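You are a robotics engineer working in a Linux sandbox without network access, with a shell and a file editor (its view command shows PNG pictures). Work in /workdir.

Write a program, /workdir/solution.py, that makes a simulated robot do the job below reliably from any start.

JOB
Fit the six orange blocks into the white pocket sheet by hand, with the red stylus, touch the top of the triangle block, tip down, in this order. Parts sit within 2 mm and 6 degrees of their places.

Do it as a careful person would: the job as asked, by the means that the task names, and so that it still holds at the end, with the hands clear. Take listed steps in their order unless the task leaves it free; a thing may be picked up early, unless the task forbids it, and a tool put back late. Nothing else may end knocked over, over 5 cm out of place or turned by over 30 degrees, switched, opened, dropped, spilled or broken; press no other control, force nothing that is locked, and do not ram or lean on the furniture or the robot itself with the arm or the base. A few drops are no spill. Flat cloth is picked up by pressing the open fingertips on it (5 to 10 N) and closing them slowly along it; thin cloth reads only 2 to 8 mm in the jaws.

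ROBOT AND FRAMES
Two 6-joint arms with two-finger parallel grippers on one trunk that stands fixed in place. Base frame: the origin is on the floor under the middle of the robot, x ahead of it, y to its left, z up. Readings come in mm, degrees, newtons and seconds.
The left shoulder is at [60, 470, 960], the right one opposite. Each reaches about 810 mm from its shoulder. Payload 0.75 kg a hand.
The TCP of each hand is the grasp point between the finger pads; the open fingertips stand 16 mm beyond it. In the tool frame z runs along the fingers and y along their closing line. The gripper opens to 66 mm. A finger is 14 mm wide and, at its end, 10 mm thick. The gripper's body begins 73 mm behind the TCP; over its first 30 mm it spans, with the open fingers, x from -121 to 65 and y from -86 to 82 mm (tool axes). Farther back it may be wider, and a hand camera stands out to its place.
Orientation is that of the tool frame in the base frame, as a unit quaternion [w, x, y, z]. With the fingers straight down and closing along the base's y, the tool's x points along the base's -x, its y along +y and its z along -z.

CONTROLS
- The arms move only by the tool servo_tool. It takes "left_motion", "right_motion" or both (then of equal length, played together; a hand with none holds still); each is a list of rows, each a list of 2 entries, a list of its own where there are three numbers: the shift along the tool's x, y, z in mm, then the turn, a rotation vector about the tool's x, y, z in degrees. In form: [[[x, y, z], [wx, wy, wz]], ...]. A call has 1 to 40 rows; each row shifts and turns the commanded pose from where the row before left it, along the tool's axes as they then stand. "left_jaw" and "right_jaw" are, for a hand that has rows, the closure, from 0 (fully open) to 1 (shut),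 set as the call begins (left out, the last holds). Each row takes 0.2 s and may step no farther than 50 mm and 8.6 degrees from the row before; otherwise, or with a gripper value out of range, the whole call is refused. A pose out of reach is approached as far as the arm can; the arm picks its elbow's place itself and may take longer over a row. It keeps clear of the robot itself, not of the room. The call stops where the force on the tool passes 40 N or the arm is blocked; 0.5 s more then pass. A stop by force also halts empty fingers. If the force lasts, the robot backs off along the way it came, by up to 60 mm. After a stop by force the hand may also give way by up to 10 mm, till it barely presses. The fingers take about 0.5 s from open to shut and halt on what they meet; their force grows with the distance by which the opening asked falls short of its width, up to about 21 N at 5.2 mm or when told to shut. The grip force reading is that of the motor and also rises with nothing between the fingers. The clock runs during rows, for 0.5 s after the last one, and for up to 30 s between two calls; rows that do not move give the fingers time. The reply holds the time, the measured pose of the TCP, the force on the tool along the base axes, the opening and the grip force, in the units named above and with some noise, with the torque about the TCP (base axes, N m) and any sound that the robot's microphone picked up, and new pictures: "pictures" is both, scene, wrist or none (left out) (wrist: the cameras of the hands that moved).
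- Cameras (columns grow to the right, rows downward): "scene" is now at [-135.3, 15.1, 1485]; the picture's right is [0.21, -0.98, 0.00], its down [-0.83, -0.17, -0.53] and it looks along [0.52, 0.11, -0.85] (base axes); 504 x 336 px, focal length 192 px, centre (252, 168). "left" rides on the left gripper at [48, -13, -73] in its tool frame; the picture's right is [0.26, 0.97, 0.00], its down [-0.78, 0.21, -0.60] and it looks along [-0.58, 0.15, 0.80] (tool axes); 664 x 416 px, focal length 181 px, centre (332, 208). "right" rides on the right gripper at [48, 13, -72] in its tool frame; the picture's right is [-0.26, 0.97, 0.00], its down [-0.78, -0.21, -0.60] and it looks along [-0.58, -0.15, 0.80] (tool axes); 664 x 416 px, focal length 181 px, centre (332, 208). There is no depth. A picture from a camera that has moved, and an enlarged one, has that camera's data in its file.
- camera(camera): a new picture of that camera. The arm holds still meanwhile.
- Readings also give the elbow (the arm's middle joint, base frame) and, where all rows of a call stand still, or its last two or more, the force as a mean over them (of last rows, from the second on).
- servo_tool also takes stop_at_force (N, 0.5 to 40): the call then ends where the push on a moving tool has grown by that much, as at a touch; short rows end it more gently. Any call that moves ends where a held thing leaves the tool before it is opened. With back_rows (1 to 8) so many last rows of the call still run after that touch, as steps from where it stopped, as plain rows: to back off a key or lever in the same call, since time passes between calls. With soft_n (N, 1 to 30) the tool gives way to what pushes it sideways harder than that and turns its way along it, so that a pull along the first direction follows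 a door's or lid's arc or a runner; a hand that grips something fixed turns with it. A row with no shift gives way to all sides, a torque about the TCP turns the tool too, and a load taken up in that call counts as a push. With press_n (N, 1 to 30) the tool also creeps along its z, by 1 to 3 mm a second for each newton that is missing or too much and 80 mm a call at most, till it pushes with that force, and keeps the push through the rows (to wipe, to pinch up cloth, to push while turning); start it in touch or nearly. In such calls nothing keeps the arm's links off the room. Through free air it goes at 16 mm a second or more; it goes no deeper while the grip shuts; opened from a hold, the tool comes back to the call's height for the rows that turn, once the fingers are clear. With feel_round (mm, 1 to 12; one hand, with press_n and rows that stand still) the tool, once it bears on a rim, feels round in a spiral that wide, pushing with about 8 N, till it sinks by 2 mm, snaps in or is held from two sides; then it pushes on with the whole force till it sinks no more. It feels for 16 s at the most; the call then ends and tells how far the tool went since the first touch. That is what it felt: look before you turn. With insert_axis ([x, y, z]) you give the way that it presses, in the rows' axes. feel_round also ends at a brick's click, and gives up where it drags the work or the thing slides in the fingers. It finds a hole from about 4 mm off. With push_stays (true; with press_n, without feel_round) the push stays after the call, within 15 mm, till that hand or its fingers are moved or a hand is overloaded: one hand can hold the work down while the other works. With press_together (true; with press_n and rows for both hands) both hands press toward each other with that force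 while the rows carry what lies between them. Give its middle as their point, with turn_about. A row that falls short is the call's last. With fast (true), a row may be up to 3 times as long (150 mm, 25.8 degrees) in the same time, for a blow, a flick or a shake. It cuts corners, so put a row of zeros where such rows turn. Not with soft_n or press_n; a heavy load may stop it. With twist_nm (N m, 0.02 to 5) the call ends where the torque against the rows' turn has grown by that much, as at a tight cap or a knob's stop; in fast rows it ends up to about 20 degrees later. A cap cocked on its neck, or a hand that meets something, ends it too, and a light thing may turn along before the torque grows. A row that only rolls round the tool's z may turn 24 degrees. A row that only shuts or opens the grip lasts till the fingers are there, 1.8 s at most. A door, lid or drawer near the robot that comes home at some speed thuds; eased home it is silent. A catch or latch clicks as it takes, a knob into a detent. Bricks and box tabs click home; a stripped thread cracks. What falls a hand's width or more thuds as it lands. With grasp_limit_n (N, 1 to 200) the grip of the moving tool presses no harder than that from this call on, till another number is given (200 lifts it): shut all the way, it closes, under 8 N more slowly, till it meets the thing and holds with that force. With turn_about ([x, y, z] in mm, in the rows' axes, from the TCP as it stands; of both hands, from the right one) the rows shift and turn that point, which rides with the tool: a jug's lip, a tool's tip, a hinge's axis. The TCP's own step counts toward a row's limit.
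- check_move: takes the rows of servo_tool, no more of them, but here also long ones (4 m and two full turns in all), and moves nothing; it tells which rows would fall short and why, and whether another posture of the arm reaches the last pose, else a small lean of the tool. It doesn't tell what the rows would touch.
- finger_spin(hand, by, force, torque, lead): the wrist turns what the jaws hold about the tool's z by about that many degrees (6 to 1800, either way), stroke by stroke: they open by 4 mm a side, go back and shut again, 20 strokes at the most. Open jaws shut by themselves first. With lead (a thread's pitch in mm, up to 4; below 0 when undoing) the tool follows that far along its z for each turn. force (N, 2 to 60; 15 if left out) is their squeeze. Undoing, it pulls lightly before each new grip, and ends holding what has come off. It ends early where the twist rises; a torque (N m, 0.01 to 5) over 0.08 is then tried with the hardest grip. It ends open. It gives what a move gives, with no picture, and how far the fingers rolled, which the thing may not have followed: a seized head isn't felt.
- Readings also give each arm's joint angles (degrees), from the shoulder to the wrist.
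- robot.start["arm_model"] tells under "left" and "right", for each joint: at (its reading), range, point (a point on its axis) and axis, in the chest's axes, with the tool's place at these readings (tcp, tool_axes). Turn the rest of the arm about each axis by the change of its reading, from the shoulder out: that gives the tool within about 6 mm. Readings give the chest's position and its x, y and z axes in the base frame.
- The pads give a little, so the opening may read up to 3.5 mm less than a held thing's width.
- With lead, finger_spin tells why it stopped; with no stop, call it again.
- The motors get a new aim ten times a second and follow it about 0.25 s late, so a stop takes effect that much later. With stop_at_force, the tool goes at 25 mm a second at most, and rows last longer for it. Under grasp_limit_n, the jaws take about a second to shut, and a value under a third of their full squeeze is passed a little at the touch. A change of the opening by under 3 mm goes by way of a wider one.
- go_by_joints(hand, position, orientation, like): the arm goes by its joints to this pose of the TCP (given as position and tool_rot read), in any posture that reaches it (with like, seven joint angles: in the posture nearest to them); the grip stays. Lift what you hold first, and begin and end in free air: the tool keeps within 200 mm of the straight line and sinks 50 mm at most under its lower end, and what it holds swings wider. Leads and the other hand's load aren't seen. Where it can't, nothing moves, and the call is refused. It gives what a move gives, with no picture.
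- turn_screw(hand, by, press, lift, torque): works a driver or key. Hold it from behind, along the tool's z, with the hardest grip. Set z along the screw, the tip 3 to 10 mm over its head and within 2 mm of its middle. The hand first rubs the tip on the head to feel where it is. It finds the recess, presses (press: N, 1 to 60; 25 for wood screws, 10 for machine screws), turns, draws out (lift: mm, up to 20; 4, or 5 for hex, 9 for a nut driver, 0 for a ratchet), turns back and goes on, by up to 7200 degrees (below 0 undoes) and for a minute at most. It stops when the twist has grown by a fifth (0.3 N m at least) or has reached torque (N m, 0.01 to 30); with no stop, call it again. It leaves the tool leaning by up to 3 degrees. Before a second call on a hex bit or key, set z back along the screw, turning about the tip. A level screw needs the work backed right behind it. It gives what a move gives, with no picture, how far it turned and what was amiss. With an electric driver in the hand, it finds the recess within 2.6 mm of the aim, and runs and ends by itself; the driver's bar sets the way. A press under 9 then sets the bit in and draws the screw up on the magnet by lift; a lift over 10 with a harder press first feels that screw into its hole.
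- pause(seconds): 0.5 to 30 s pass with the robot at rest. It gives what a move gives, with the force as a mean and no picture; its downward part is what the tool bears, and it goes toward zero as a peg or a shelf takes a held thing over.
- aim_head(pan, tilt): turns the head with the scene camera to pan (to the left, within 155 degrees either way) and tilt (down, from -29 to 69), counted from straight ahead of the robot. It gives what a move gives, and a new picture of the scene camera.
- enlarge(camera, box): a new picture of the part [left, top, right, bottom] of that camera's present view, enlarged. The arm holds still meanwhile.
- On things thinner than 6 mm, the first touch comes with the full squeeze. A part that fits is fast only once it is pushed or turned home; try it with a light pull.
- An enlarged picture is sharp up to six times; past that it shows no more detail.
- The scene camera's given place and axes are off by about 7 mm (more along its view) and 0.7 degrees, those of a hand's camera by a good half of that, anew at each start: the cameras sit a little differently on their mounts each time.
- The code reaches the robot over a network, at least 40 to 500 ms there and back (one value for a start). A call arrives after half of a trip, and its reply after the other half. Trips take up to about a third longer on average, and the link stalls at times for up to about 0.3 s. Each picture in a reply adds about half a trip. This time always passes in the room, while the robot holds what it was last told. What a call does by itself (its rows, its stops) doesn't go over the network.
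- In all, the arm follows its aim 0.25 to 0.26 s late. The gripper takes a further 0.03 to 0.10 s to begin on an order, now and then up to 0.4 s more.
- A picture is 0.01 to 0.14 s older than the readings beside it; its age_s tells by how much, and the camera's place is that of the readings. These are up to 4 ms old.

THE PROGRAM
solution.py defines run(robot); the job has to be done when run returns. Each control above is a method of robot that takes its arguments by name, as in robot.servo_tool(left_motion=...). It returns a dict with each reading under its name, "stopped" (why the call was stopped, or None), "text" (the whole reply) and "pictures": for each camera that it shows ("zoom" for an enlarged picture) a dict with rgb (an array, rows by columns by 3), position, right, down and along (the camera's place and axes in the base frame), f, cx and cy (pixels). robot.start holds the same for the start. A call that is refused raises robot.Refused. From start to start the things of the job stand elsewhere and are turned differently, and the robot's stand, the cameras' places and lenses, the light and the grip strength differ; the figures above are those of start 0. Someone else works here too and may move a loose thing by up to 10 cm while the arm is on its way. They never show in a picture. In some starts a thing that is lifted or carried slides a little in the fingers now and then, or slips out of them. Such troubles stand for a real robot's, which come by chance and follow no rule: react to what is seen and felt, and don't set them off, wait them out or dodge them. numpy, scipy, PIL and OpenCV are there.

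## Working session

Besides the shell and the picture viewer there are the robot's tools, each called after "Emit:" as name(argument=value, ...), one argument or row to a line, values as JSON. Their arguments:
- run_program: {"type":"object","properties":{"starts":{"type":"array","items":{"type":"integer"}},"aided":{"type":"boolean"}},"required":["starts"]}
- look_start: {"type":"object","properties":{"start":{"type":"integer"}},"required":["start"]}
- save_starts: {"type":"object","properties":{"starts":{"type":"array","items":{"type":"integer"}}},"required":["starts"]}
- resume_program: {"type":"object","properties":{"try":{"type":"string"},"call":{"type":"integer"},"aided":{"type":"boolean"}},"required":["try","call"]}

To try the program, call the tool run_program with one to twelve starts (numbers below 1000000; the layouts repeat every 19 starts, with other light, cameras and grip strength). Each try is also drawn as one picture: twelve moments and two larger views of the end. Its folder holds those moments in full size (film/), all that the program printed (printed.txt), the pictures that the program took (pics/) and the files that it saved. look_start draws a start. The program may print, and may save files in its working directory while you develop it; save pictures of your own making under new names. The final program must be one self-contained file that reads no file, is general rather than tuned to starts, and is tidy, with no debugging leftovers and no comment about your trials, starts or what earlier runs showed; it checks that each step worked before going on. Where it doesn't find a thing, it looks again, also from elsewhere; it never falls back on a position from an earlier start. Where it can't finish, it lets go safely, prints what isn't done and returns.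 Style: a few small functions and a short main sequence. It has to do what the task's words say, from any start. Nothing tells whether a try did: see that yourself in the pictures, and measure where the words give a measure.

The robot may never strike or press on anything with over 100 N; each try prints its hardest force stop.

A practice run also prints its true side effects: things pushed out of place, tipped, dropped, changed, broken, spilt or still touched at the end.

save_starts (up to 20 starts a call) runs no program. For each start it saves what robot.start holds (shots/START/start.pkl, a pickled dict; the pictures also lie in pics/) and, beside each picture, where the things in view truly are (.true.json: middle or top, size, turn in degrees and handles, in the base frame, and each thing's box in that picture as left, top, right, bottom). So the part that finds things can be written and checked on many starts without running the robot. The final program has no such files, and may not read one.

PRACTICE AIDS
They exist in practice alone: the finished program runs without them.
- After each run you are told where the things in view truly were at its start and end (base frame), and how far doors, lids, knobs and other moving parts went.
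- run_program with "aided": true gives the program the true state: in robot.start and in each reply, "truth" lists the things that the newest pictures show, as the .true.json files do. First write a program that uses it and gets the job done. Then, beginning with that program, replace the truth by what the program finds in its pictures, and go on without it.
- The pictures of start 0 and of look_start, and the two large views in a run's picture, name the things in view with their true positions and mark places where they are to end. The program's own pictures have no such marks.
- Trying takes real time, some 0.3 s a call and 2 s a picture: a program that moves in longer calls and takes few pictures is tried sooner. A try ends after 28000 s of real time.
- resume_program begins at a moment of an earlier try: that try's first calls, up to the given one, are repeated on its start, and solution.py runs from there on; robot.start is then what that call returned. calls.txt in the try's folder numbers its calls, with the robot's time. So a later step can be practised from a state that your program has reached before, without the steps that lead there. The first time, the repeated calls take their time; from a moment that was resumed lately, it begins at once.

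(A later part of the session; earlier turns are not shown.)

Emit:
run_program(
  starts=[46,47,48,49,50,51,52,53,54,55,56],
)

```text
start 46: the program ran to its end; ended at 493 s after 305 calls; force stops 0; side effects: none; picture: runs/034_start46/film.png
truly, at the start (base frame, mm): square block middle [321.0, 15.0, 763.0], turned -80.0 degrees; triangle block middle [250.0, -174.0, 759.0], turned -49.0 degrees; semicircle block middle [249.0, 74.0, 763.0], turned -74.0 degrees; pentagon block middle [319.0, 78.0, 763.0], turned -91.0 degrees; diamond block middle [252.0, 10.0, 763.0], turned -2.0 degrees; trapezoid block middle [397.0, -153.0, 759.0], turned 7.0 degrees; red stylus middle [426.0, 5.0, 808.0], turned -81.0 degrees; carrying handle middle [469.0, 215.0, 789.0], turned to -0.0 degrees (shut 0.0, open 90.0); power switch middle [473.0, -23.0, 805.0], turned to 12.0 degrees (shut -12.0, open 12.0); stop button rim middle [539.0, -46.0, 854.0], turned to -0.0 degrees (shut 0.0, open 50.0); emergency stop button middle [539.0, -46.0, 854.0], slid to -0.0 (shut 0.0, open 4.0); pocket sheet middle [305.0, 245.0, 756.0], turned -90.0 degrees; left latch lever middle [471.0, 375.0, 822.0], turned to -0.0 degrees (shut 0.0, open 110.0); left latch loop middle [471.0, 375.0, 809.0], turned to 0.0 degrees (shut 0.0, open 170.0); right latch lever middle [471.0, 55.0, 822.0], turned to -0.0 degrees (shut 0.0, open 110.0); stylus stand middle [426.0, 5.0, 772.0], turned -81.0 degrees
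truly, at the end (base frame, mm): square block middle [270.0, 315.0, 765.0], turned 57.0 degrees; triangle block middle [346.0, 248.0, 765.0], turned -66.0 degrees; semicircle block middle [342.0, 174.0, 765.0], turned -128.0 degrees; pentagon block middle [271.0, 175.0, 765.0], turned -70.0 degrees; diamond block middle [341.0, 315.0, 765.0], turned 142.0 degrees; trapezoid block middle [269.0, 245.0, 765.0], turned -62.0 degrees; red stylus middle [425.0, 3.0, 808.0], turned -78.0 degrees; left latch lever middle [471.0, 375.0, 822.0], turned to -0.0 degrees (shut 0.0, open 110.0); left latch loop middle [471.0, 375.0, 809.0], turned to 0.0 degrees (shut 0.0, open 170.0); touch pointer middle [485.0, -475.0, 755.0], turned -90.0 degrees; pocket sheet middle [305.0, 245.0, 756.0], turned -90.0 degrees; memory stick middle [544.0, -373.0, 754.0], turned -82.0 degrees; carrying handle middle [469.0, 215.0, 789.0], turned to -0.0 degrees (shut 0.0, open 90.0); red supply lead middle [685.0, 427.0, 859.0]; black supply lead middle [690.0, 426.0, 861.0]; barrel plug middle [674.0, 372.0, 841.0], turned -93.0 degrees
truly, parts that move: carrying handle turns from 0 (shut) to 90 (open) degrees: -0 at the start, -0 to -0 on the way, -0 at the end; power switch turns from -12 (shut) to 12 (open) degrees: 12 at the start, 12 to 12 on the way, 12 at the end; stop button rim turns from 0 (shut) to 50 (open) degrees: -0 at the start, -0 to -0 on the way, -0 at the end; emergency stop button slides from 0 (shut) to 4 (open) mm: -0 at the start, -0 to -0 on the way, -0 at the end; left latch lever turns from 0 (shut) to 110 (open) degrees: -0 at the start, -0 to -0 on the way, -0 at the end; left latch loop turns from 0 (shut) to 170 (open) degrees: 0 at the start, 0 to 0 on the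 way, 0 at the end; right latch lever turns from 0 (shut) to 110 (open) degrees: -0 at the start, -0 to -0 on the way, -0 at the end; teach key slides from 0 (shut) to 3 (open) mm: -0 at the start, -0 to -0 on the way, -0 at the end
Trouble: the semicircle block is not where it was seen
Done.
real time 615 s, calls 305, pictures 132

start 47: the program ran to its end; ended at 846 s after 442 calls; force stops 0; side effects: none; picture: runs/034_start47/film.png
truly, at the start (base frame, mm): square block middle [465.0, -95.0, 763.0], turned -84.0 degrees; triangle block middle [359.0, -254.0, 759.0], turned 97.0 degrees; semicircle block middle [398.0, -45.0, 763.0], turned 95.0 degrees; pentagon block middle [467.0, -31.0, 763.0], turned -95.0 degrees; diamond block middle [340.0, -113.0, 759.0], turned -124.0 degrees; trapezoid block middle [584.0, -141.0, 759.0], turned 119.0 degrees; red stylus middle [558.0, -52.0, 808.0], turned -89.0 degrees; block tray middle [430.0, -95.0, 754.0], turned -90.0 degrees; pocket sheet middle [455.0, 145.0, 756.0], turned -90.0 degrees; power switch middle [623.0, -123.0, 805.0], turned to 12.0 degrees (shut -12.0, open 12.0); stylus stand middle [558.0, -52.0, 772.0], turned -89.0 degrees; right latch lever middle [621.0, -45.0, 822.0], turned to -0.0 degrees (shut 0.0, open 110.0); stop button rim middle [689.0, -146.0, 854.0], turned to -0.0 degrees (shut 0.0, open 50.0); emergency stop button middle [689.0, -146.0, 854.0], slid to -0.0 (shut 0.0, open 4.0); carrying handle middle [619.0, 115.0, 789.0], turned to -0.0 degrees (shut 0.0, open 90.0); left latch lever middle [621.0, 275.0, 822.0], turned to -0.0 degrees (shut 0.0, open 110.0)
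truly, at the end (base frame, mm): square block middle [423.0, 218.0, 765.0], turned -33.0 degrees; triangle block middle [494.0, 142.0, 765.0], turned 174.0 degrees; semicircle block middle [496.0, 77.0, 765.0], turned -128.0 degrees; pentagon block middle [424.0, 78.0, 765.0], turned -71.0 degrees; diamond block middle [495.0, 218.0, 765.0], turned -38.0 degrees; trapezoid block middle [423.0, 148.0, 765.0], turned -63.0 degrees; red stylus middle [571.0, -44.0, 808.0], turned -94.0 degrees; left latch lever middle [621.0, 275.0, 822.0], turned to -0.0 degrees (shut 0.0, open 110.0); left latch loop middle [621.0, 275.0, 809.0], turned to 0.0 degrees (shut 0.0, open 170.0)
truly, parts that move: power switch turns from -12 (shut) to 12 (open) degrees: 12 at the start, 12 to 12 on the way, 12 at the end; right latch lever turns from 0 (shut) to 110 (open) degrees: -0 at the start, -0 to -0 on the way, -0 at the end; stop button rim turns from 0 (shut) to 50 (open) degrees: -0 at the start, -0 to -0 on the way, -0 at the end; emergency stop button slides from 0 (shut) to 4 (open) mm: -0 at the start, -0 to -0 on the way, -0 at the end; carrying handle turns from 0 (shut) to 90 (open) degrees: -0 at the start, -0 to -0 on the way, -0 at the end; left latch lever turns from 0 (shut) to 110 (open) degrees: -0 at the start, -0 to -0 on the way, -0 at the end; capture key slides from 0 (shut) to 3 (open) mm: -0 at the start, -0 to -0 on the way, -0 at the end; left latch loop turns from 0 (shut) to 170 (open) degrees: 0 at the start, 0 to 0 on the way, 0 at the end
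Trouble: the semicircle block is not where it was seen
Trouble: the sheet is not where it was seen
Trouble: the diamond is not in the fingers
Trouble: the sheet is not where it was seen
Done.
real time 872 s, calls 442, pictures 177

start 48: the program ran to its end; ended at 575 s after 314 calls; force stops 0; side effects: none; picture: runs/034_start48/film.png
truly, at the start (base frame, mm): square block middle [343.0, -83.0, 763.0], turned -82.0 degrees; triangle block middle [266.0, -272.0, 759.0], turned 46.0 degrees; semicircle block middle [272.0, -22.0, 763.0], turned -76.0 degrees; pentagon block middle [342.0, -19.0, 763.0], turned -93.0 degrees; diamond block middle [253.0, -137.0, 763.0], turned 79.0 degrees; trapezoid block middle [432.0, -195.0, 759.0], turned 128.0 degrees; red stylus middle [478.0, -82.0, 808.0], turned -93.0 degrees; stop button rim middle [589.0, -146.0, 854.0], turned to -0.0 degrees (shut 0.0, open 50.0); emergency stop button middle [589.0, -146.0, 854.0], slid to -0.0 (shut 0.0, open 4.0); pocket sheet middle [355.0, 145.0, 756.0], turned -90.0 degrees; block tray middle [308.0, -85.0, 754.0], turned -88.0 degrees; right latch lever middle [521.0, -45.0, 822.0], turned to -0.0 degrees (shut 0.0, open 110.0); stylus stand middle [478.0, -82.0, 772.0], turned -93.0 degrees; carrying handle middle [519.0, 115.0, 789.0], turned to -0.0 degrees (shut 0.0, open 90.0); keypad cord middle [582.0, -250.0, 760.0]; capture key middle [586.0, -319.0, 776.0], slid to -0.0 (shut 0.0, open 3.0)
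truly, at the end (base frame, mm): square block middle [321.0, 216.0, 765.0], turned -123.0 degrees; triangle block middle [388.0, 148.0, 765.0], turned 54.0 degrees; semicircle block middle [393.0, 74.0, 765.0], turned -128.0 degrees; pentagon block middle [323.0, 76.0, 765.0], turned -70.0 degrees; diamond block middle [393.0, 215.0, 765.0], turned 142.0 degrees; trapezoid block middle [320.0, 145.0, 765.0], turned -62.0 degrees; red stylus middle [479.0, -81.0, 808.0], turned -94.0 degrees; left latch lever middle [521.0, 275.0, 822.0], turned to -0.0 degrees (shut 0.0, open 110.0); left latch loop middle [521.0, 275.0, 809.0], turned to 0.0 degrees (shut 0.0, open 170.0); touch pointer middle [535.0, -575.0, 755.0], turned -90.0 degrees; save key middle [586.0, -421.0, 776.0], slid to -0.0 (shut 0.0, open 3.0); calibrate key middle [586.0, -387.0, 776.0], slid to -0.0 (shut 0.0, open 3.0); teach key middle [586.0, -353.0, 776.0], slid to -0.0 (shut 0.0, open 3.0); memory stick middle [594.0, -473.0, 754.0], turned -82.0 degrees; vision keypad middle [600.0, -370.0, 762.0], turned -90.0 degrees; pocket sheet middle [357.0, 145.0, 756.0], turned -90.0 degrees
truly, parts that move: stop button rim turns from 0 (shut) to 50 (open) degrees: -0 at the start, -0 to -0 on the way, -0 at the end; emergency stop button slides from 0 (shut) to 4 (open) mm: -0 at the start, -0 to -0 on the way, -0 at the end; right latch lever turns from 0 (shut) to 110 (open) degrees: -0 at the start, -0 to -0 on the way, -0 at the end; carrying handle turns from 0 (shut) to 90 (open) degrees: -0 at the start, -0 to -0 on the way, -0 at the end; capture key slides from 0 (shut) to 3 (open) mm: -0 at the start, -0 to -0 on the way, -0 at the end; teach key slides from 0 (shut) to 3 (open) mm: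 -0 at the start, -0 to -0 on the way, -0 at the end; calibrate key slides from 0 (shut) to 3 (open) mm: -0 at the start, -0 to -0 on the way, -0 at the end; left latch lever turns from 0 (shut) to 110 (open) degrees: -0 at the start, -0 to -0 on the way, -0 at the end
Trouble: the left arm fell short: stopped in row 1 (left hand): the held thing left the tool; the commanded pose is now the measured one
Done.
real time 660 s, calls 314, pictures 131

start 49: the program ran to its end; ended at 674 s after 363 calls; force stops 0; side effects: none; picture: runs/034_start49/film.png
truly, at the start (base frame, mm): square block middle [465.0, -95.0, 763.0], turned -84.0 degrees; triangle block middle [431.0, -276.0, 759.0], turned -35.0 degrees; semicircle block middle [329.0, -20.0, 759.0], turned -7.0 degrees; pentagon block middle [467.0, -31.0, 763.0], turned -95.0 degrees; diamond block middle [395.0, -95.0, 763.0], turned -6.0 degrees; trapezoid block middle [542.0, -256.0, 759.0], turned -144.0 degrees; red stylus middle [569.0, -48.0, 808.0], turned -77.0 degrees; block tray middle [430.0, -95.0, 754.0], turned -90.0 degrees; pocket sheet middle [455.0, 145.0, 756.0], turned -90.0 degrees; power switch middle [623.0, -123.0, 805.0], turned to 12.0 degrees (shut -12.0, open 12.0); stylus stand middle [569.0, -48.0, 772.0], turned -77.0 degrees; stop button rim middle [689.0, -146.0, 854.0], turned to -0.0 degrees (shut 0.0, open 50.0); emergency stop button middle [689.0, -146.0, 854.0], slid to -0.0 (shut 0.0, open 4.0); carrying handle middle [619.0, 115.0, 789.0], turned to -0.0 degrees (shut 0.0, open 90.0); left latch lever middle [621.0, 275.0, 822.0], turned to -0.0 degrees (shut 0.0, open 110.0); left latch loop middle [621.0, 275.0, 809.0], turned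 to 0.0 degrees (shut 0.0, open 170.0)
truly, at the end (base frame, mm): square block middle [422.0, 212.0, 765.0], turned -33.0 degrees; triangle block middle [490.0, 147.0, 765.0], turned 54.0 degrees; semicircle block middle [495.0, 71.0, 765.0], turned -128.0 degrees; pentagon block middle [423.0, 73.0, 765.0], turned -70.0 degrees; diamond block middle [494.0, 213.0, 765.0], turned -38.0 degrees; trapezoid block middle [422.0, 143.0, 765.0], turned -62.0 degrees; red stylus middle [569.0, -49.0, 808.0], turned -75.0 degrees; left latch lever middle [621.0, 275.0, 822.0], turned to -0.0 degrees (shut 0.0, open 110.0); left latch loop middle [621.0, 275.0, 809.0], turned to 0.0 degrees (shut 0.0, open 170.0); touch pointer middle [635.0, -575.0, 755.0], turned -90.0 degrees
truly, parts that move: power switch turns from -12 (shut) to 12 (open) degrees: 12 at the start, 12 to 12 on the way, 12 at the end; stop button rim turns from 0 (shut) to 50 (open) degrees: -0 at the start, -0 to -0 on the way, -0 at the end; emergency stop button slides from 0 (shut) to 4 (open) mm: -0 at the start, -0 to -0 on the way, -0 at the end; carrying handle turns from 0 (shut) to 90 (open) degrees: -0 at the start, -0 to -0 on the way, -0 at the end; left latch lever turns from 0 (shut) to 110 (open) degrees: -0 at the start, -0 to -0 on the way, -0 at the end; left latch loop turns from 0 (shut) to 170 (open) degrees: 0 at the start, 0 to 0 on the way, 0 at the end; capture key slides from 0 (shut) to 3 (open) mm: -0 at the start, -0 to -0 on the way, -0 at the end; teach key slides from 0 (shut) to 3 (open) mm: -0 at the start, -0 to -0 on the way, -0 at the end
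Done.
real time 711 s, calls 363, pictures 134

start 50: the program ran to its end; ended at 570 s after 299 calls; force stops 0; side effects: none; picture: runs/034_start50/film.png
truly, at the start (base frame, mm): square block middle [465.0, -45.0, 763.0], turned -84.0 degrees; triangle block middle [325.0, -140.0, 759.0], turned 9.0 degrees; semicircle block middle [412.0, 12.0, 763.0], turned 83.0 degrees; pentagon block middle [467.0, 19.0, 763.0], turned -95.0 degrees; diamond block middle [333.0, -26.0, 759.0], turned 38.0 degrees; trapezoid block middle [463.0, -165.0, 759.0], turned 39.0 degrees; red stylus middle [562.0, 12.0, 808.0], turned -96.0 degrees; block tray middle [430.0, -45.0, 754.0], turned -90.0 degrees; power switch middle [623.0, -73.0, 805.0], turned to 12.0 degrees (shut -12.0, open 12.0); right latch lever middle [621.0, 5.0, 822.0], turned to -0.0 degrees (shut 0.0, open 110.0); pocket sheet middle [455.0, 195.0, 756.0], turned -90.0 degrees; stylus stand middle [562.0, 12.0, 772.0], turned -96.0 degrees; right latch loop middle [621.0, 5.0, 809.0], turned to 0.0 degrees (shut 0.0, open 170.0); stop button rim middle [689.0, -96.0, 854.0], turned to -0.0 degrees (shut 0.0, open 50.0); emergency stop button middle [689.0, -96.0, 854.0], slid to -0.0 (shut 0.0, open 4.0)
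truly, at the end (base frame, mm): square block middle [423.0, 268.0, 765.0], turned 57.0 degrees; triangle block middle [490.0, 200.0, 765.0], turned 53.0 degrees; semicircle block middle [495.0, 126.0, 765.0], turned -128.0 degrees; pentagon block middle [423.0, 128.0, 765.0], turned -70.0 degrees; diamond block middle [495.0, 267.0, 765.0], turned -38.0 degrees; trapezoid block middle [423.0, 197.0, 765.0], turned -62.0 degrees; red stylus middle [567.0, 8.0, 808.0], turned -100.0 degrees; left latch lever middle [621.0, 325.0, 822.0], turned to -0.0 degrees (shut 0.0, open 110.0); pocket sheet middle [458.0, 197.0, 756.0], turned -90.0 degrees; touch pointer middle [635.0, -525.0, 755.0], turned -90.0 degrees
truly, parts that move: power switch turns from -12 (shut) to 12 (open) degrees: 12 at the start, 12 to 12 on the way, 12 at the end; right latch lever turns from 0 (shut) to 110 (open) degrees: -0 at the start, -0 to -0 on the way, -0 at the end; right latch loop turns from 0 (shut) to 170 (open) degrees: 0 at the start, 0 to 0 on the way, 0 at the end; stop button rim turns from 0 (shut) to 50 (open) degrees: -0 at the start, -0 to -0 on the way, -0 at the end; emergency stop button slides from 0 (shut) to 4 (open) mm: -0 at the start, -0 to -0 on the way, -0 at the end; left latch lever turns from 0 (shut) to 110 (open) degrees: -0 at the start, -0 to -0 on the way, -0 at the end; carrying handle turns from 0 (shut) to 90 (open) degrees: -0 at the start, -0 to -0 on the way, -0 at the end; left latch loop turns from 0 (shut) to 170 (open) degrees: 0 at the start, 0 to 0 on the way, 0 at the end
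Done.
real time 607 s, calls 299, pictures 121

start 51: the program ran to its end; ended at 456 s after 299 calls; force stops 0; side effects: none; picture: runs/034_start51/film.png
truly, at the start (base frame, mm): square block middle [365.0, -95.0, 763.0], turned -84.0 degrees; triangle block middle [247.0, -206.0, 759.0], turned -23.0 degrees; semicircle block middle [240.0, -15.0, 759.0], turned -102.0 degrees; pentagon block middle [355.0, -38.0, 763.0], turned -164.0 degrees; diamond block middle [295.0, -95.0, 763.0], turned -6.0 degrees; trapezoid block middle [444.0, -219.0, 759.0], turned -149.0 degrees; red stylus middle [484.0, -68.0, 808.0], turned -119.0 degrees; pocket sheet middle [355.0, 145.0, 756.0], turned -90.0 degrees; power switch middle [523.0, -123.0, 805.0], turned to 12.0 degrees (shut -12.0, open 12.0); block tray middle [330.0, -95.0, 754.0], turned -90.0 degrees; carrying handle middle [519.0, 115.0, 789.0], turned to -0.0 degrees (shut 0.0, open 90.0); stop button rim middle [589.0, -146.0, 854.0], turned to -0.0 degrees (shut 0.0, open 50.0); emergency stop button middle [589.0, -146.0, 854.0], slid to -0.0 (shut 0.0, open 4.0); right latch lever middle [521.0, -45.0, 822.0], turned to -0.0 degrees (shut 0.0, open 110.0); right latch loop middle [521.0, -45.0, 809.0], turned to 0.0 degrees (shut 0.0, open 170.0); stylus stand middle [484.0, -68.0, 772.0], turned -119.0 degrees
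truly, at the end (base frame, mm): square block middle [320.0, 214.0, 765.0], turned -123.0 degrees; triangle block middle [398.0, 146.0, 765.0], turned -66.0 degrees; semicircle block middle [394.0, 74.0, 765.0], turned -128.0 degrees; pentagon block middle [322.0, 73.0, 765.0], turned -143.0 degrees; diamond block middle [393.0, 214.0, 765.0], turned -37.0 degrees; trapezoid block middle [321.0, 144.0, 765.0], turned -62.0 degrees; red stylus middle [483.0, -70.0, 808.0], turned -113.0 degrees; left latch lever middle [521.0, 275.0, 822.0], turned to -0.0 degrees (shut 0.0, open 110.0); touch pointer middle [535.0, -575.0, 755.0], turned -90.0 degrees; memory stick middle [594.0, -473.0, 754.0], turned -82.0 degrees; vision keypad middle [600.0, -370.0, 762.0], turned -90.0 degrees; pocket sheet middle [356.0, 145.0, 756.0], turned -90.0 degrees; keypad cord middle [582.0, -250.0, 760.0]
truly, parts that move: power switch turns from -12 (shut) to 12 (open) degrees: 12 at the start, 12 to 12 on the way, 12 at the end; carrying handle turns from 0 (shut) to 90 (open) degrees: -0 at the start, -0 to -0 on the way, -0 at the end; stop button rim turns from 0 (shut) to 50 (open) degrees: -0 at the start, -0 to -0 on the way, -0 at the end; emergency stop button slides from 0 (shut) to 4 (open) mm: -0 at the start, -0 to -0 on the way, -0 at the end; right latch lever turns from 0 (shut) to 110 (open) degrees: -0 at the start, -0 to -0 on the way, -0 at the end; right latch loop turns from 0 (shut) to 170 (open) degrees: 0 at the start, 0 to 0 on the way, 0 at the end; capture key slides from 0 (shut) to 3 (open) mm: -0 at the start, -0 to -0 on the way, -0 at the end; left latch lever turns from 0 (shut) to 110 (open) degrees: -0 at the start, -0 to -0 on the way, -0 at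 the end
Trouble: the pentagon block is not where it was seen
Trouble: the right arm fell short: stopped in row 7 (right hand): the held thing left the tool; the commanded pose is now the measured one
Done.
real time 565 s, calls 299, pictures 124

start 52: the program ran to its end; ended at 569 s after 340 calls; force stops 0; side effects: none; picture: runs/034_start52/film.png
truly, at the start (base frame, mm): square block middle [465.0, -195.0, 763.0], turned -84.0 degrees; triangle block middle [409.0, -221.0, 763.0], turned -83.0 degrees; semicircle block middle [332.0, -101.0, 759.0], turned 91.0 degrees; pentagon block middle [436.0, -129.0, 763.0], turned 33.0 degrees; diamond block middle [334.0, -185.0, 759.0], turned 96.0 degrees; trapezoid block middle [547.0, -306.0, 759.0], turned -171.0 degrees; pocket sheet middle [455.0, 45.0, 756.0], turned -90.0 degrees; block tray middle [430.0, -195.0, 754.0], turned -90.0 degrees; carrying handle middle [619.0, 15.0, 789.0], turned to -0.0 degrees (shut 0.0, open 90.0); left latch lever middle [621.0, 175.0, 822.0], turned to -0.0 degrees (shut 0.0, open 110.0); left latch loop middle [621.0, 175.0, 809.0], turned to 0.0 degrees (shut 0.0, open 170.0); power switch middle [623.0, -223.0, 805.0], turned to 12.0 degrees (shut -12.0, open 12.0); stylus stand middle [563.0, -204.0, 772.0], turned -88.0 degrees; capture key middle [686.0, -419.0, 776.0], slid to -0.0 (shut 0.0, open 3.0); teach key middle [686.0, -453.0, 776.0], slid to -0.0 (shut 0.0, open 3.0); keypad cord middle [682.0, -350.0, 760.0]
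truly, at the end (base frame, mm): square block middle [421.0, 114.0, 765.0], turned -33.0 degrees; triangle block middle [491.0, 38.0, 765.0], turned 174.0 degrees; semicircle block middle [493.0, -27.0, 765.0], turned -128.0 degrees; pentagon block middle [418.0, -25.0, 765.0], turned 74.0 degrees; diamond block middle [493.0, 114.0, 765.0], turned 142.0 degrees; trapezoid block middle [420.0, 44.0, 765.0], turned -62.0 degrees; red stylus middle [562.0, -204.0, 808.0], turned -90.0 degrees; block tray middle [425.0, -193.0, 754.0], turned -89.0 degrees
truly, parts that move: carrying handle turns from 0 (shut) to 90 (open) degrees: -0 at the start, -0 to -0 on the way, -0 at the end; left latch lever turns from 0 (shut) to 110 (open) degrees: -0 at the start, -0 to -0 on the way, -0 at the end; left latch loop turns from 0 (shut) to 170 (open) degrees: 0 at the start, 0 to 0 on the way, 0 at the end; power switch turns from -12 (shut) to 12 (open) degrees: 12 at the start, 12 to 12 on the way, 12 at the end; capture key slides from 0 (shut) to 3 (open) mm: -0 at the start, -0 to -0 on the way, -0 at the end; teach key slides from 0 (shut) to 3 (open) mm: -0 at the start, -0 to -0 on the way, -0 at the end; calibrate key slides from 0 (shut) to 3 (open) mm: -0 at the start, -0 to -0 on the way, -0 at the end; save key slides from 0 (shut) to 3 (open) mm: -0 at the start, -0 to -0 on the way, -0 at the end
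Done.
real time 712 s, calls 340, pictures 130

start 53: the program ran to its end; ended at 535 s after 326 calls; force stops 0; side effects: none; picture: runs/034_start53/film.png
truly, at the start (base frame, mm): square block middle [481.0, -37.0, 763.0], turned -85.0 degrees; triangle block middle [407.0, -123.0, 763.0], turned -124.0 degrees; semicircle block middle [413.0, 29.0, 763.0], turned -79.0 degrees; pentagon block middle [484.0, 27.0, 763.0], turned -96.0 degrees; diamond block middle [320.0, -74.0, 759.0], turned 120.0 degrees; trapezoid block middle [577.0, -183.0, 759.0], turned 170.0 degrees; red stylus middle [569.0, -27.0, 808.0], turned -93.0 degrees; block tray middle [446.0, -36.0, 754.0], turned -91.0 degrees; power switch middle [623.0, -73.0, 805.0], turned to 12.0 degrees (shut -12.0, open 12.0); pocket sheet middle [455.0, 195.0, 756.0], turned -90.0 degrees; stylus stand middle [569.0, -27.0, 772.0], turned -93.0 degrees; right latch lever middle [621.0, 5.0, 822.0], turned to -0.0 degrees (shut 0.0, open 110.0); right latch loop middle [621.0, 5.0, 809.0], turned to 0.0 degrees (shut 0.0, open 170.0); stop button rim middle [689.0, -96.0, 854.0], turned to -0.0 degrees (shut 0.0, open 50.0); emergency stop button middle [689.0, -96.0, 854.0], slid to -0.0 (shut 0.0, open 4.0); keypad cord middle [682.0, -200.0, 760.0]
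truly, at the end (base frame, mm): square block middle [423.0, 264.0, 765.0], turned 57.0 degrees; triangle block middle [494.0, 189.0, 765.0], turned 174.0 degrees; semicircle block middle [496.0, 123.0, 765.0], turned -129.0 degrees; pentagon block middle [425.0, 125.0, 765.0], turned -70.0 degrees; diamond block middle [495.0, 264.0, 765.0], turned 141.0 degrees; trapezoid block middle [423.0, 195.0, 765.0], turned -62.0 degrees; red stylus middle [569.0, -27.0, 808.0], turned -97.0 degrees; left latch lever middle [621.0, 325.0, 822.0], turned to -0.0 degrees (shut 0.0, open 110.0); left latch loop middle [621.0, 325.0, 809.0], turned to 0.0 degrees (shut 0.0, open 170.0); pocket sheet middle [459.0, 195.0, 756.0], turned -90.0 degrees; touch pointer middle [635.0, -525.0, 755.0], turned -90.0 degrees
truly, parts that move: power switch turns from -12 (shut) to 12 (open) degrees: 12 at the start, 12 to 12 on the way, 12 at the end; right latch lever turns from 0 (shut) to 110 (open) degrees: -0 at the start, -0 to -0 on the way, -0 at the end; right latch loop turns from 0 (shut) to 170 (open) degrees: 0 at the start, 0 to 0 on the way, 0 at the end; stop button rim turns from 0 (shut) to 50 (open) degrees: -0 at the start, -0 to -0 on the way, -0 at the end; emergency stop button slides from 0 (shut) to 4 (open) mm: -0 at the start, -0 to -0 on the way, -0 at the end; capture key slides from 0 (shut) to 3 (open) mm: -0 at the start, -0 to -0 on the way, -0 at the end; left latch lever turns from 0 (shut) to 110 (open) degrees: -0 at the start, -0 to -0 on the way, -0 at the end; left latch loop turns from 0 (shut) to 170 (open) degrees: 0 at the start, 0 to 0 on the way, 0 at the end
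Done.
real time 626 s, calls 326, pictures 133

start 54: the program ran to its end; ended at 445 s after 291 calls; force stops 0; side effects: none; picture: runs/034_start54/film.png
truly, at the start (base frame, mm): square block middle [370.0, -104.0, 763.0], turned -64.0 degrees; triangle block middle [257.0, -147.0, 759.0], turned 34.0 degrees; semicircle block middle [222.0, -24.0, 759.0], turned 37.0 degrees; pentagon block middle [322.0, 39.0, 763.0], turned -165.0 degrees; diamond block middle [300.0, -33.0, 763.0], turned -7.0 degrees; trapezoid block middle [468.0, -187.0, 759.0], turned -172.0 degrees; red stylus middle [474.0, -47.0, 808.0], turned -69.0 degrees; pocket sheet middle [355.0, 195.0, 756.0], turned -90.0 degrees; stop button rim middle [589.0, -96.0, 854.0], turned to -0.0 degrees (shut 0.0, open 50.0); emergency stop button middle [589.0, -96.0, 854.0], slid to -0.0 (shut 0.0, open 4.0); carrying handle middle [519.0, 165.0, 789.0], turned to -0.0 degrees (shut 0.0, open 90.0); right latch lever middle [521.0, 5.0, 822.0], turned to -0.0 degrees (shut 0.0, open 110.0); block tray middle [335.0, -33.0, 754.0], turned -91.0 degrees; stylus stand middle [474.0, -47.0, 772.0], turned -69.0 degrees; left latch lever middle [521.0, 325.0, 822.0], turned to -0.0 degrees (shut 0.0, open 110.0); capture key middle [586.0, -269.0, 776.0], slid to -0.0 (shut 0.0, open 3.0)
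truly, at the end (base frame, mm): square block middle [320.0, 266.0, 765.0], turned -123.0 degrees; triangle block middle [387.0, 198.0, 765.0], turned 54.0 degrees; semicircle block middle [393.0, 125.0, 765.0], turned -128.0 degrees; pentagon block middle [321.0, 124.0, 765.0], turned -142.0 degrees; diamond block middle [391.0, 266.0, 765.0], turned -38.0 degrees; trapezoid block middle [320.0, 195.0, 765.0], turned -62.0 degrees; red stylus middle [473.0, -46.0, 808.0], turned -71.0 degrees; left latch lever middle [521.0, 325.0, 822.0], turned to -0.0 degrees (shut 0.0, open 110.0); touch pointer middle [535.0, -525.0, 755.0], turned -90.0 degrees; pocket sheet middle [356.0, 195.0, 756.0], turned -90.0 degrees; memory stick middle [594.0, -423.0, 754.0], turned -82.0 degrees; vision keypad middle [600.0, -320.0, 762.0], turned -90.0 degrees; carrying handle middle [519.0, 165.0, 789.0], turned to -0.0 degrees (shut 0.0, open 90.0); capture key middle [586.0, -269.0, 776.0], slid to -0.0 (shut 0.0, open 3.0)
truly, parts that move: stop button rim turns from 0 (shut) to 50 (open) degrees: -0 at the start, -0 to -0 on the way, -0 at the end; emergency stop button slides from 0 (shut) to 4 (open) mm: -0 at the start, -0 to -0 on the way, -0 at the end; carrying handle turns from 0 (shut) to 90 (open) degrees: -0 at the start, -0 to -0 on the way, -0 at the end; right latch lever turns from 0 (shut) to 110 (open) degrees: -0 at the start, -0 to -0 on the way, -0 at the end; left latch lever turns from 0 (shut) to 110 (open) degrees: -0 at the start, -0 to -0 on the way, -0 at the end; capture key slides from 0 (shut) to 3 (open) mm: -0 at the start, -0 to -0 on the way, -0 at the end; teach key slides from 0 (shut) to 3 (open) mm: -0 at the start, -0 to -0 on the way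, -0 at the end; save key slides from 0 (shut) to 3 (open) mm: -0 at the start, -0 to -0 on the way, -0 at the end
Done.
real time 569 s, calls 291, pictures 120

start 55: the program ran to its end; ended at 667 s after 362 calls; force stops 0; side effects: none; picture: runs/034_start55/film.png
truly, at the start (base frame, mm): square block middle [515.0, -95.0, 763.0], turned -84.0 degrees; triangle block middle [496.0, -256.0, 759.0], turned -47.0 degrees; semicircle block middle [380.0, -83.0, 759.0], turned -88.0 degrees; pentagon block middle [517.0, -31.0, 763.0], turned -95.0 degrees; diamond block middle [466.0, -99.0, 763.0], turned -96.0 degrees; trapezoid block middle [624.0, -142.0, 759.0], turned -146.0 degrees; red stylus middle [598.0, -77.0, 808.0], turned -94.0 degrees; block tray middle [480.0, -95.0, 754.0], turned -90.0 degrees; pocket sheet middle [505.0, 145.0, 756.0], turned -90.0 degrees; stylus stand middle [599.0, -77.0, 772.0], turned -94.0 degrees
truly, at the end (base frame, mm): square block middle [470.0, 214.0, 765.0], turned -33.0 degrees; triangle block middle [547.0, 146.0, 765.0], turned -66.0 degrees; semicircle block middle [544.0, 73.0, 765.0], turned -128.0 degrees; pentagon block middle [472.0, 74.0, 765.0], turned -70.0 degrees; diamond block middle [542.0, 214.0, 765.0], turned -38.0 degrees; trapezoid block middle [471.0, 144.0, 765.0], turned -62.0 degrees; red stylus middle [599.0, -79.0, 808.0], turned -94.0 degrees
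truly, parts that move: carrying handle turns from 0 (shut) to 90 (open) degrees: -0 at the start, -0 to -0 on the way, -0 at the end; left latch lever turns from 0 (shut) to 110 (open) degrees: -0 at the start, -0 to -0 on the way, -0 at the end; right latch lever turns from 0 (shut) to 110 (open) degrees: -0 at the start, -0 to -0 on the way, -0 at the end; right latch loop turns from 0 (shut) to 170 (open) degrees: 0 at the start, 0 to 0 on the way, 0 at the end; power switch turns from -12 (shut) to 12 (open) degrees: 12 at the start, 12 to 12 on the way, 12 at the end; stop button rim turns from 0 (shut) to 50 (open) degrees: -0 at the start, -0 to -0 on the way, -0 at the end; left latch loop turns from 0 (shut) to 170 (open) degrees: 0 at the start, 0 to 0 on the way, 0 at the end; emergency stop button slides from 0 (shut) to 4 (open) mm: -0 at the start, -0 to -0 on the way, -0 at the end
Trouble: the left arm fell short: stopped in row 7 (left hand): the held thing left the tool; the commanded pose is now the measured one
Done.
real time 742 s, calls 362, pictures 145

start 56: the program ran to its end; ended at 668 s after 365 calls; force stops 0; side effects: none; picture: runs/034_start56/film.png
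truly, at the start (base frame, mm): square block middle [519.0, -177.0, 763.0], turned 107.0 degrees; triangle block middle [439.0, -285.0, 759.0], turned 93.0 degrees; semicircle block middle [446.0, -81.0, 763.0], turned -78.0 degrees; pentagon block middle [517.0, -81.0, 763.0], turned -95.0 degrees; diamond block middle [445.0, -145.0, 763.0], turned -6.0 degrees; trapezoid block middle [614.0, -250.0, 759.0], turned 80.0 degrees; red stylus middle [622.0, -125.0, 808.0], turned -71.0 degrees; block tray middle [480.0, -145.0, 754.0], turned -90.0 degrees; pocket sheet middle [505.0, 95.0, 756.0], turned -90.0 degrees; power switch middle [673.0, -173.0, 805.0], turned to 12.0 degrees (shut -12.0, open 12.0); stylus stand middle [622.0, -125.0, 772.0], turned -71.0 degrees; right latch lever middle [671.0, -95.0, 822.0], turned to -0.0 degrees (shut 0.0, open 110.0)
truly, at the end (base frame, mm): square block middle [469.0, 164.0, 765.0], turned 147.0 degrees; triangle block middle [547.0, 97.0, 765.0], turned -66.0 degrees; semicircle block middle [542.0, 23.0, 765.0], turned -128.0 degrees; pentagon block middle [471.0, 25.0, 765.0], turned -70.0 degrees; diamond block middle [541.0, 164.0, 765.0], turned -37.0 degrees; trapezoid block middle [469.0, 94.0, 765.0], turned -62.0 degrees; red stylus middle [622.0, -125.0, 808.0], turned -73.0 degrees
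truly, parts that move: power switch turns from -12 (shut) to 12 (open) degrees: 12 at the start, 12 to 12 on the way, 12 at the end; right latch lever turns from 0 (shut) to 110 (open) degrees: -0 at the start, -0 to -0 on the way, -0 at the end; left latch lever turns from 0 (shut) to 110 (open) degrees: -0 at the start, -0 to -0 on the way, -0 at the end; carrying handle turns from 0 (shut) to 90 (open) degrees: -0 at the start, -0 to -0 on the way, -0 at the end; right latch loop turns from 0 (shut) to 170 (open) degrees: 0 at the start, 0 to 0 on the way, 0 at the end; left latch loop turns from 0 (shut) to 170 (open) degrees: 0 at the start, 0 to 0 on the way, 0 at the end; stop button rim turns from 0 (shut) to 50 (open) degrees: -0 at the start, -0 to -0 on the way, -0 at the end; emergency stop button slides from 0 (shut) to 4 (open) mm: -0 at the start, -0 to -0 on the way, -0 at the end
Done.
real time 723 s, calls 365, pictures 140
```

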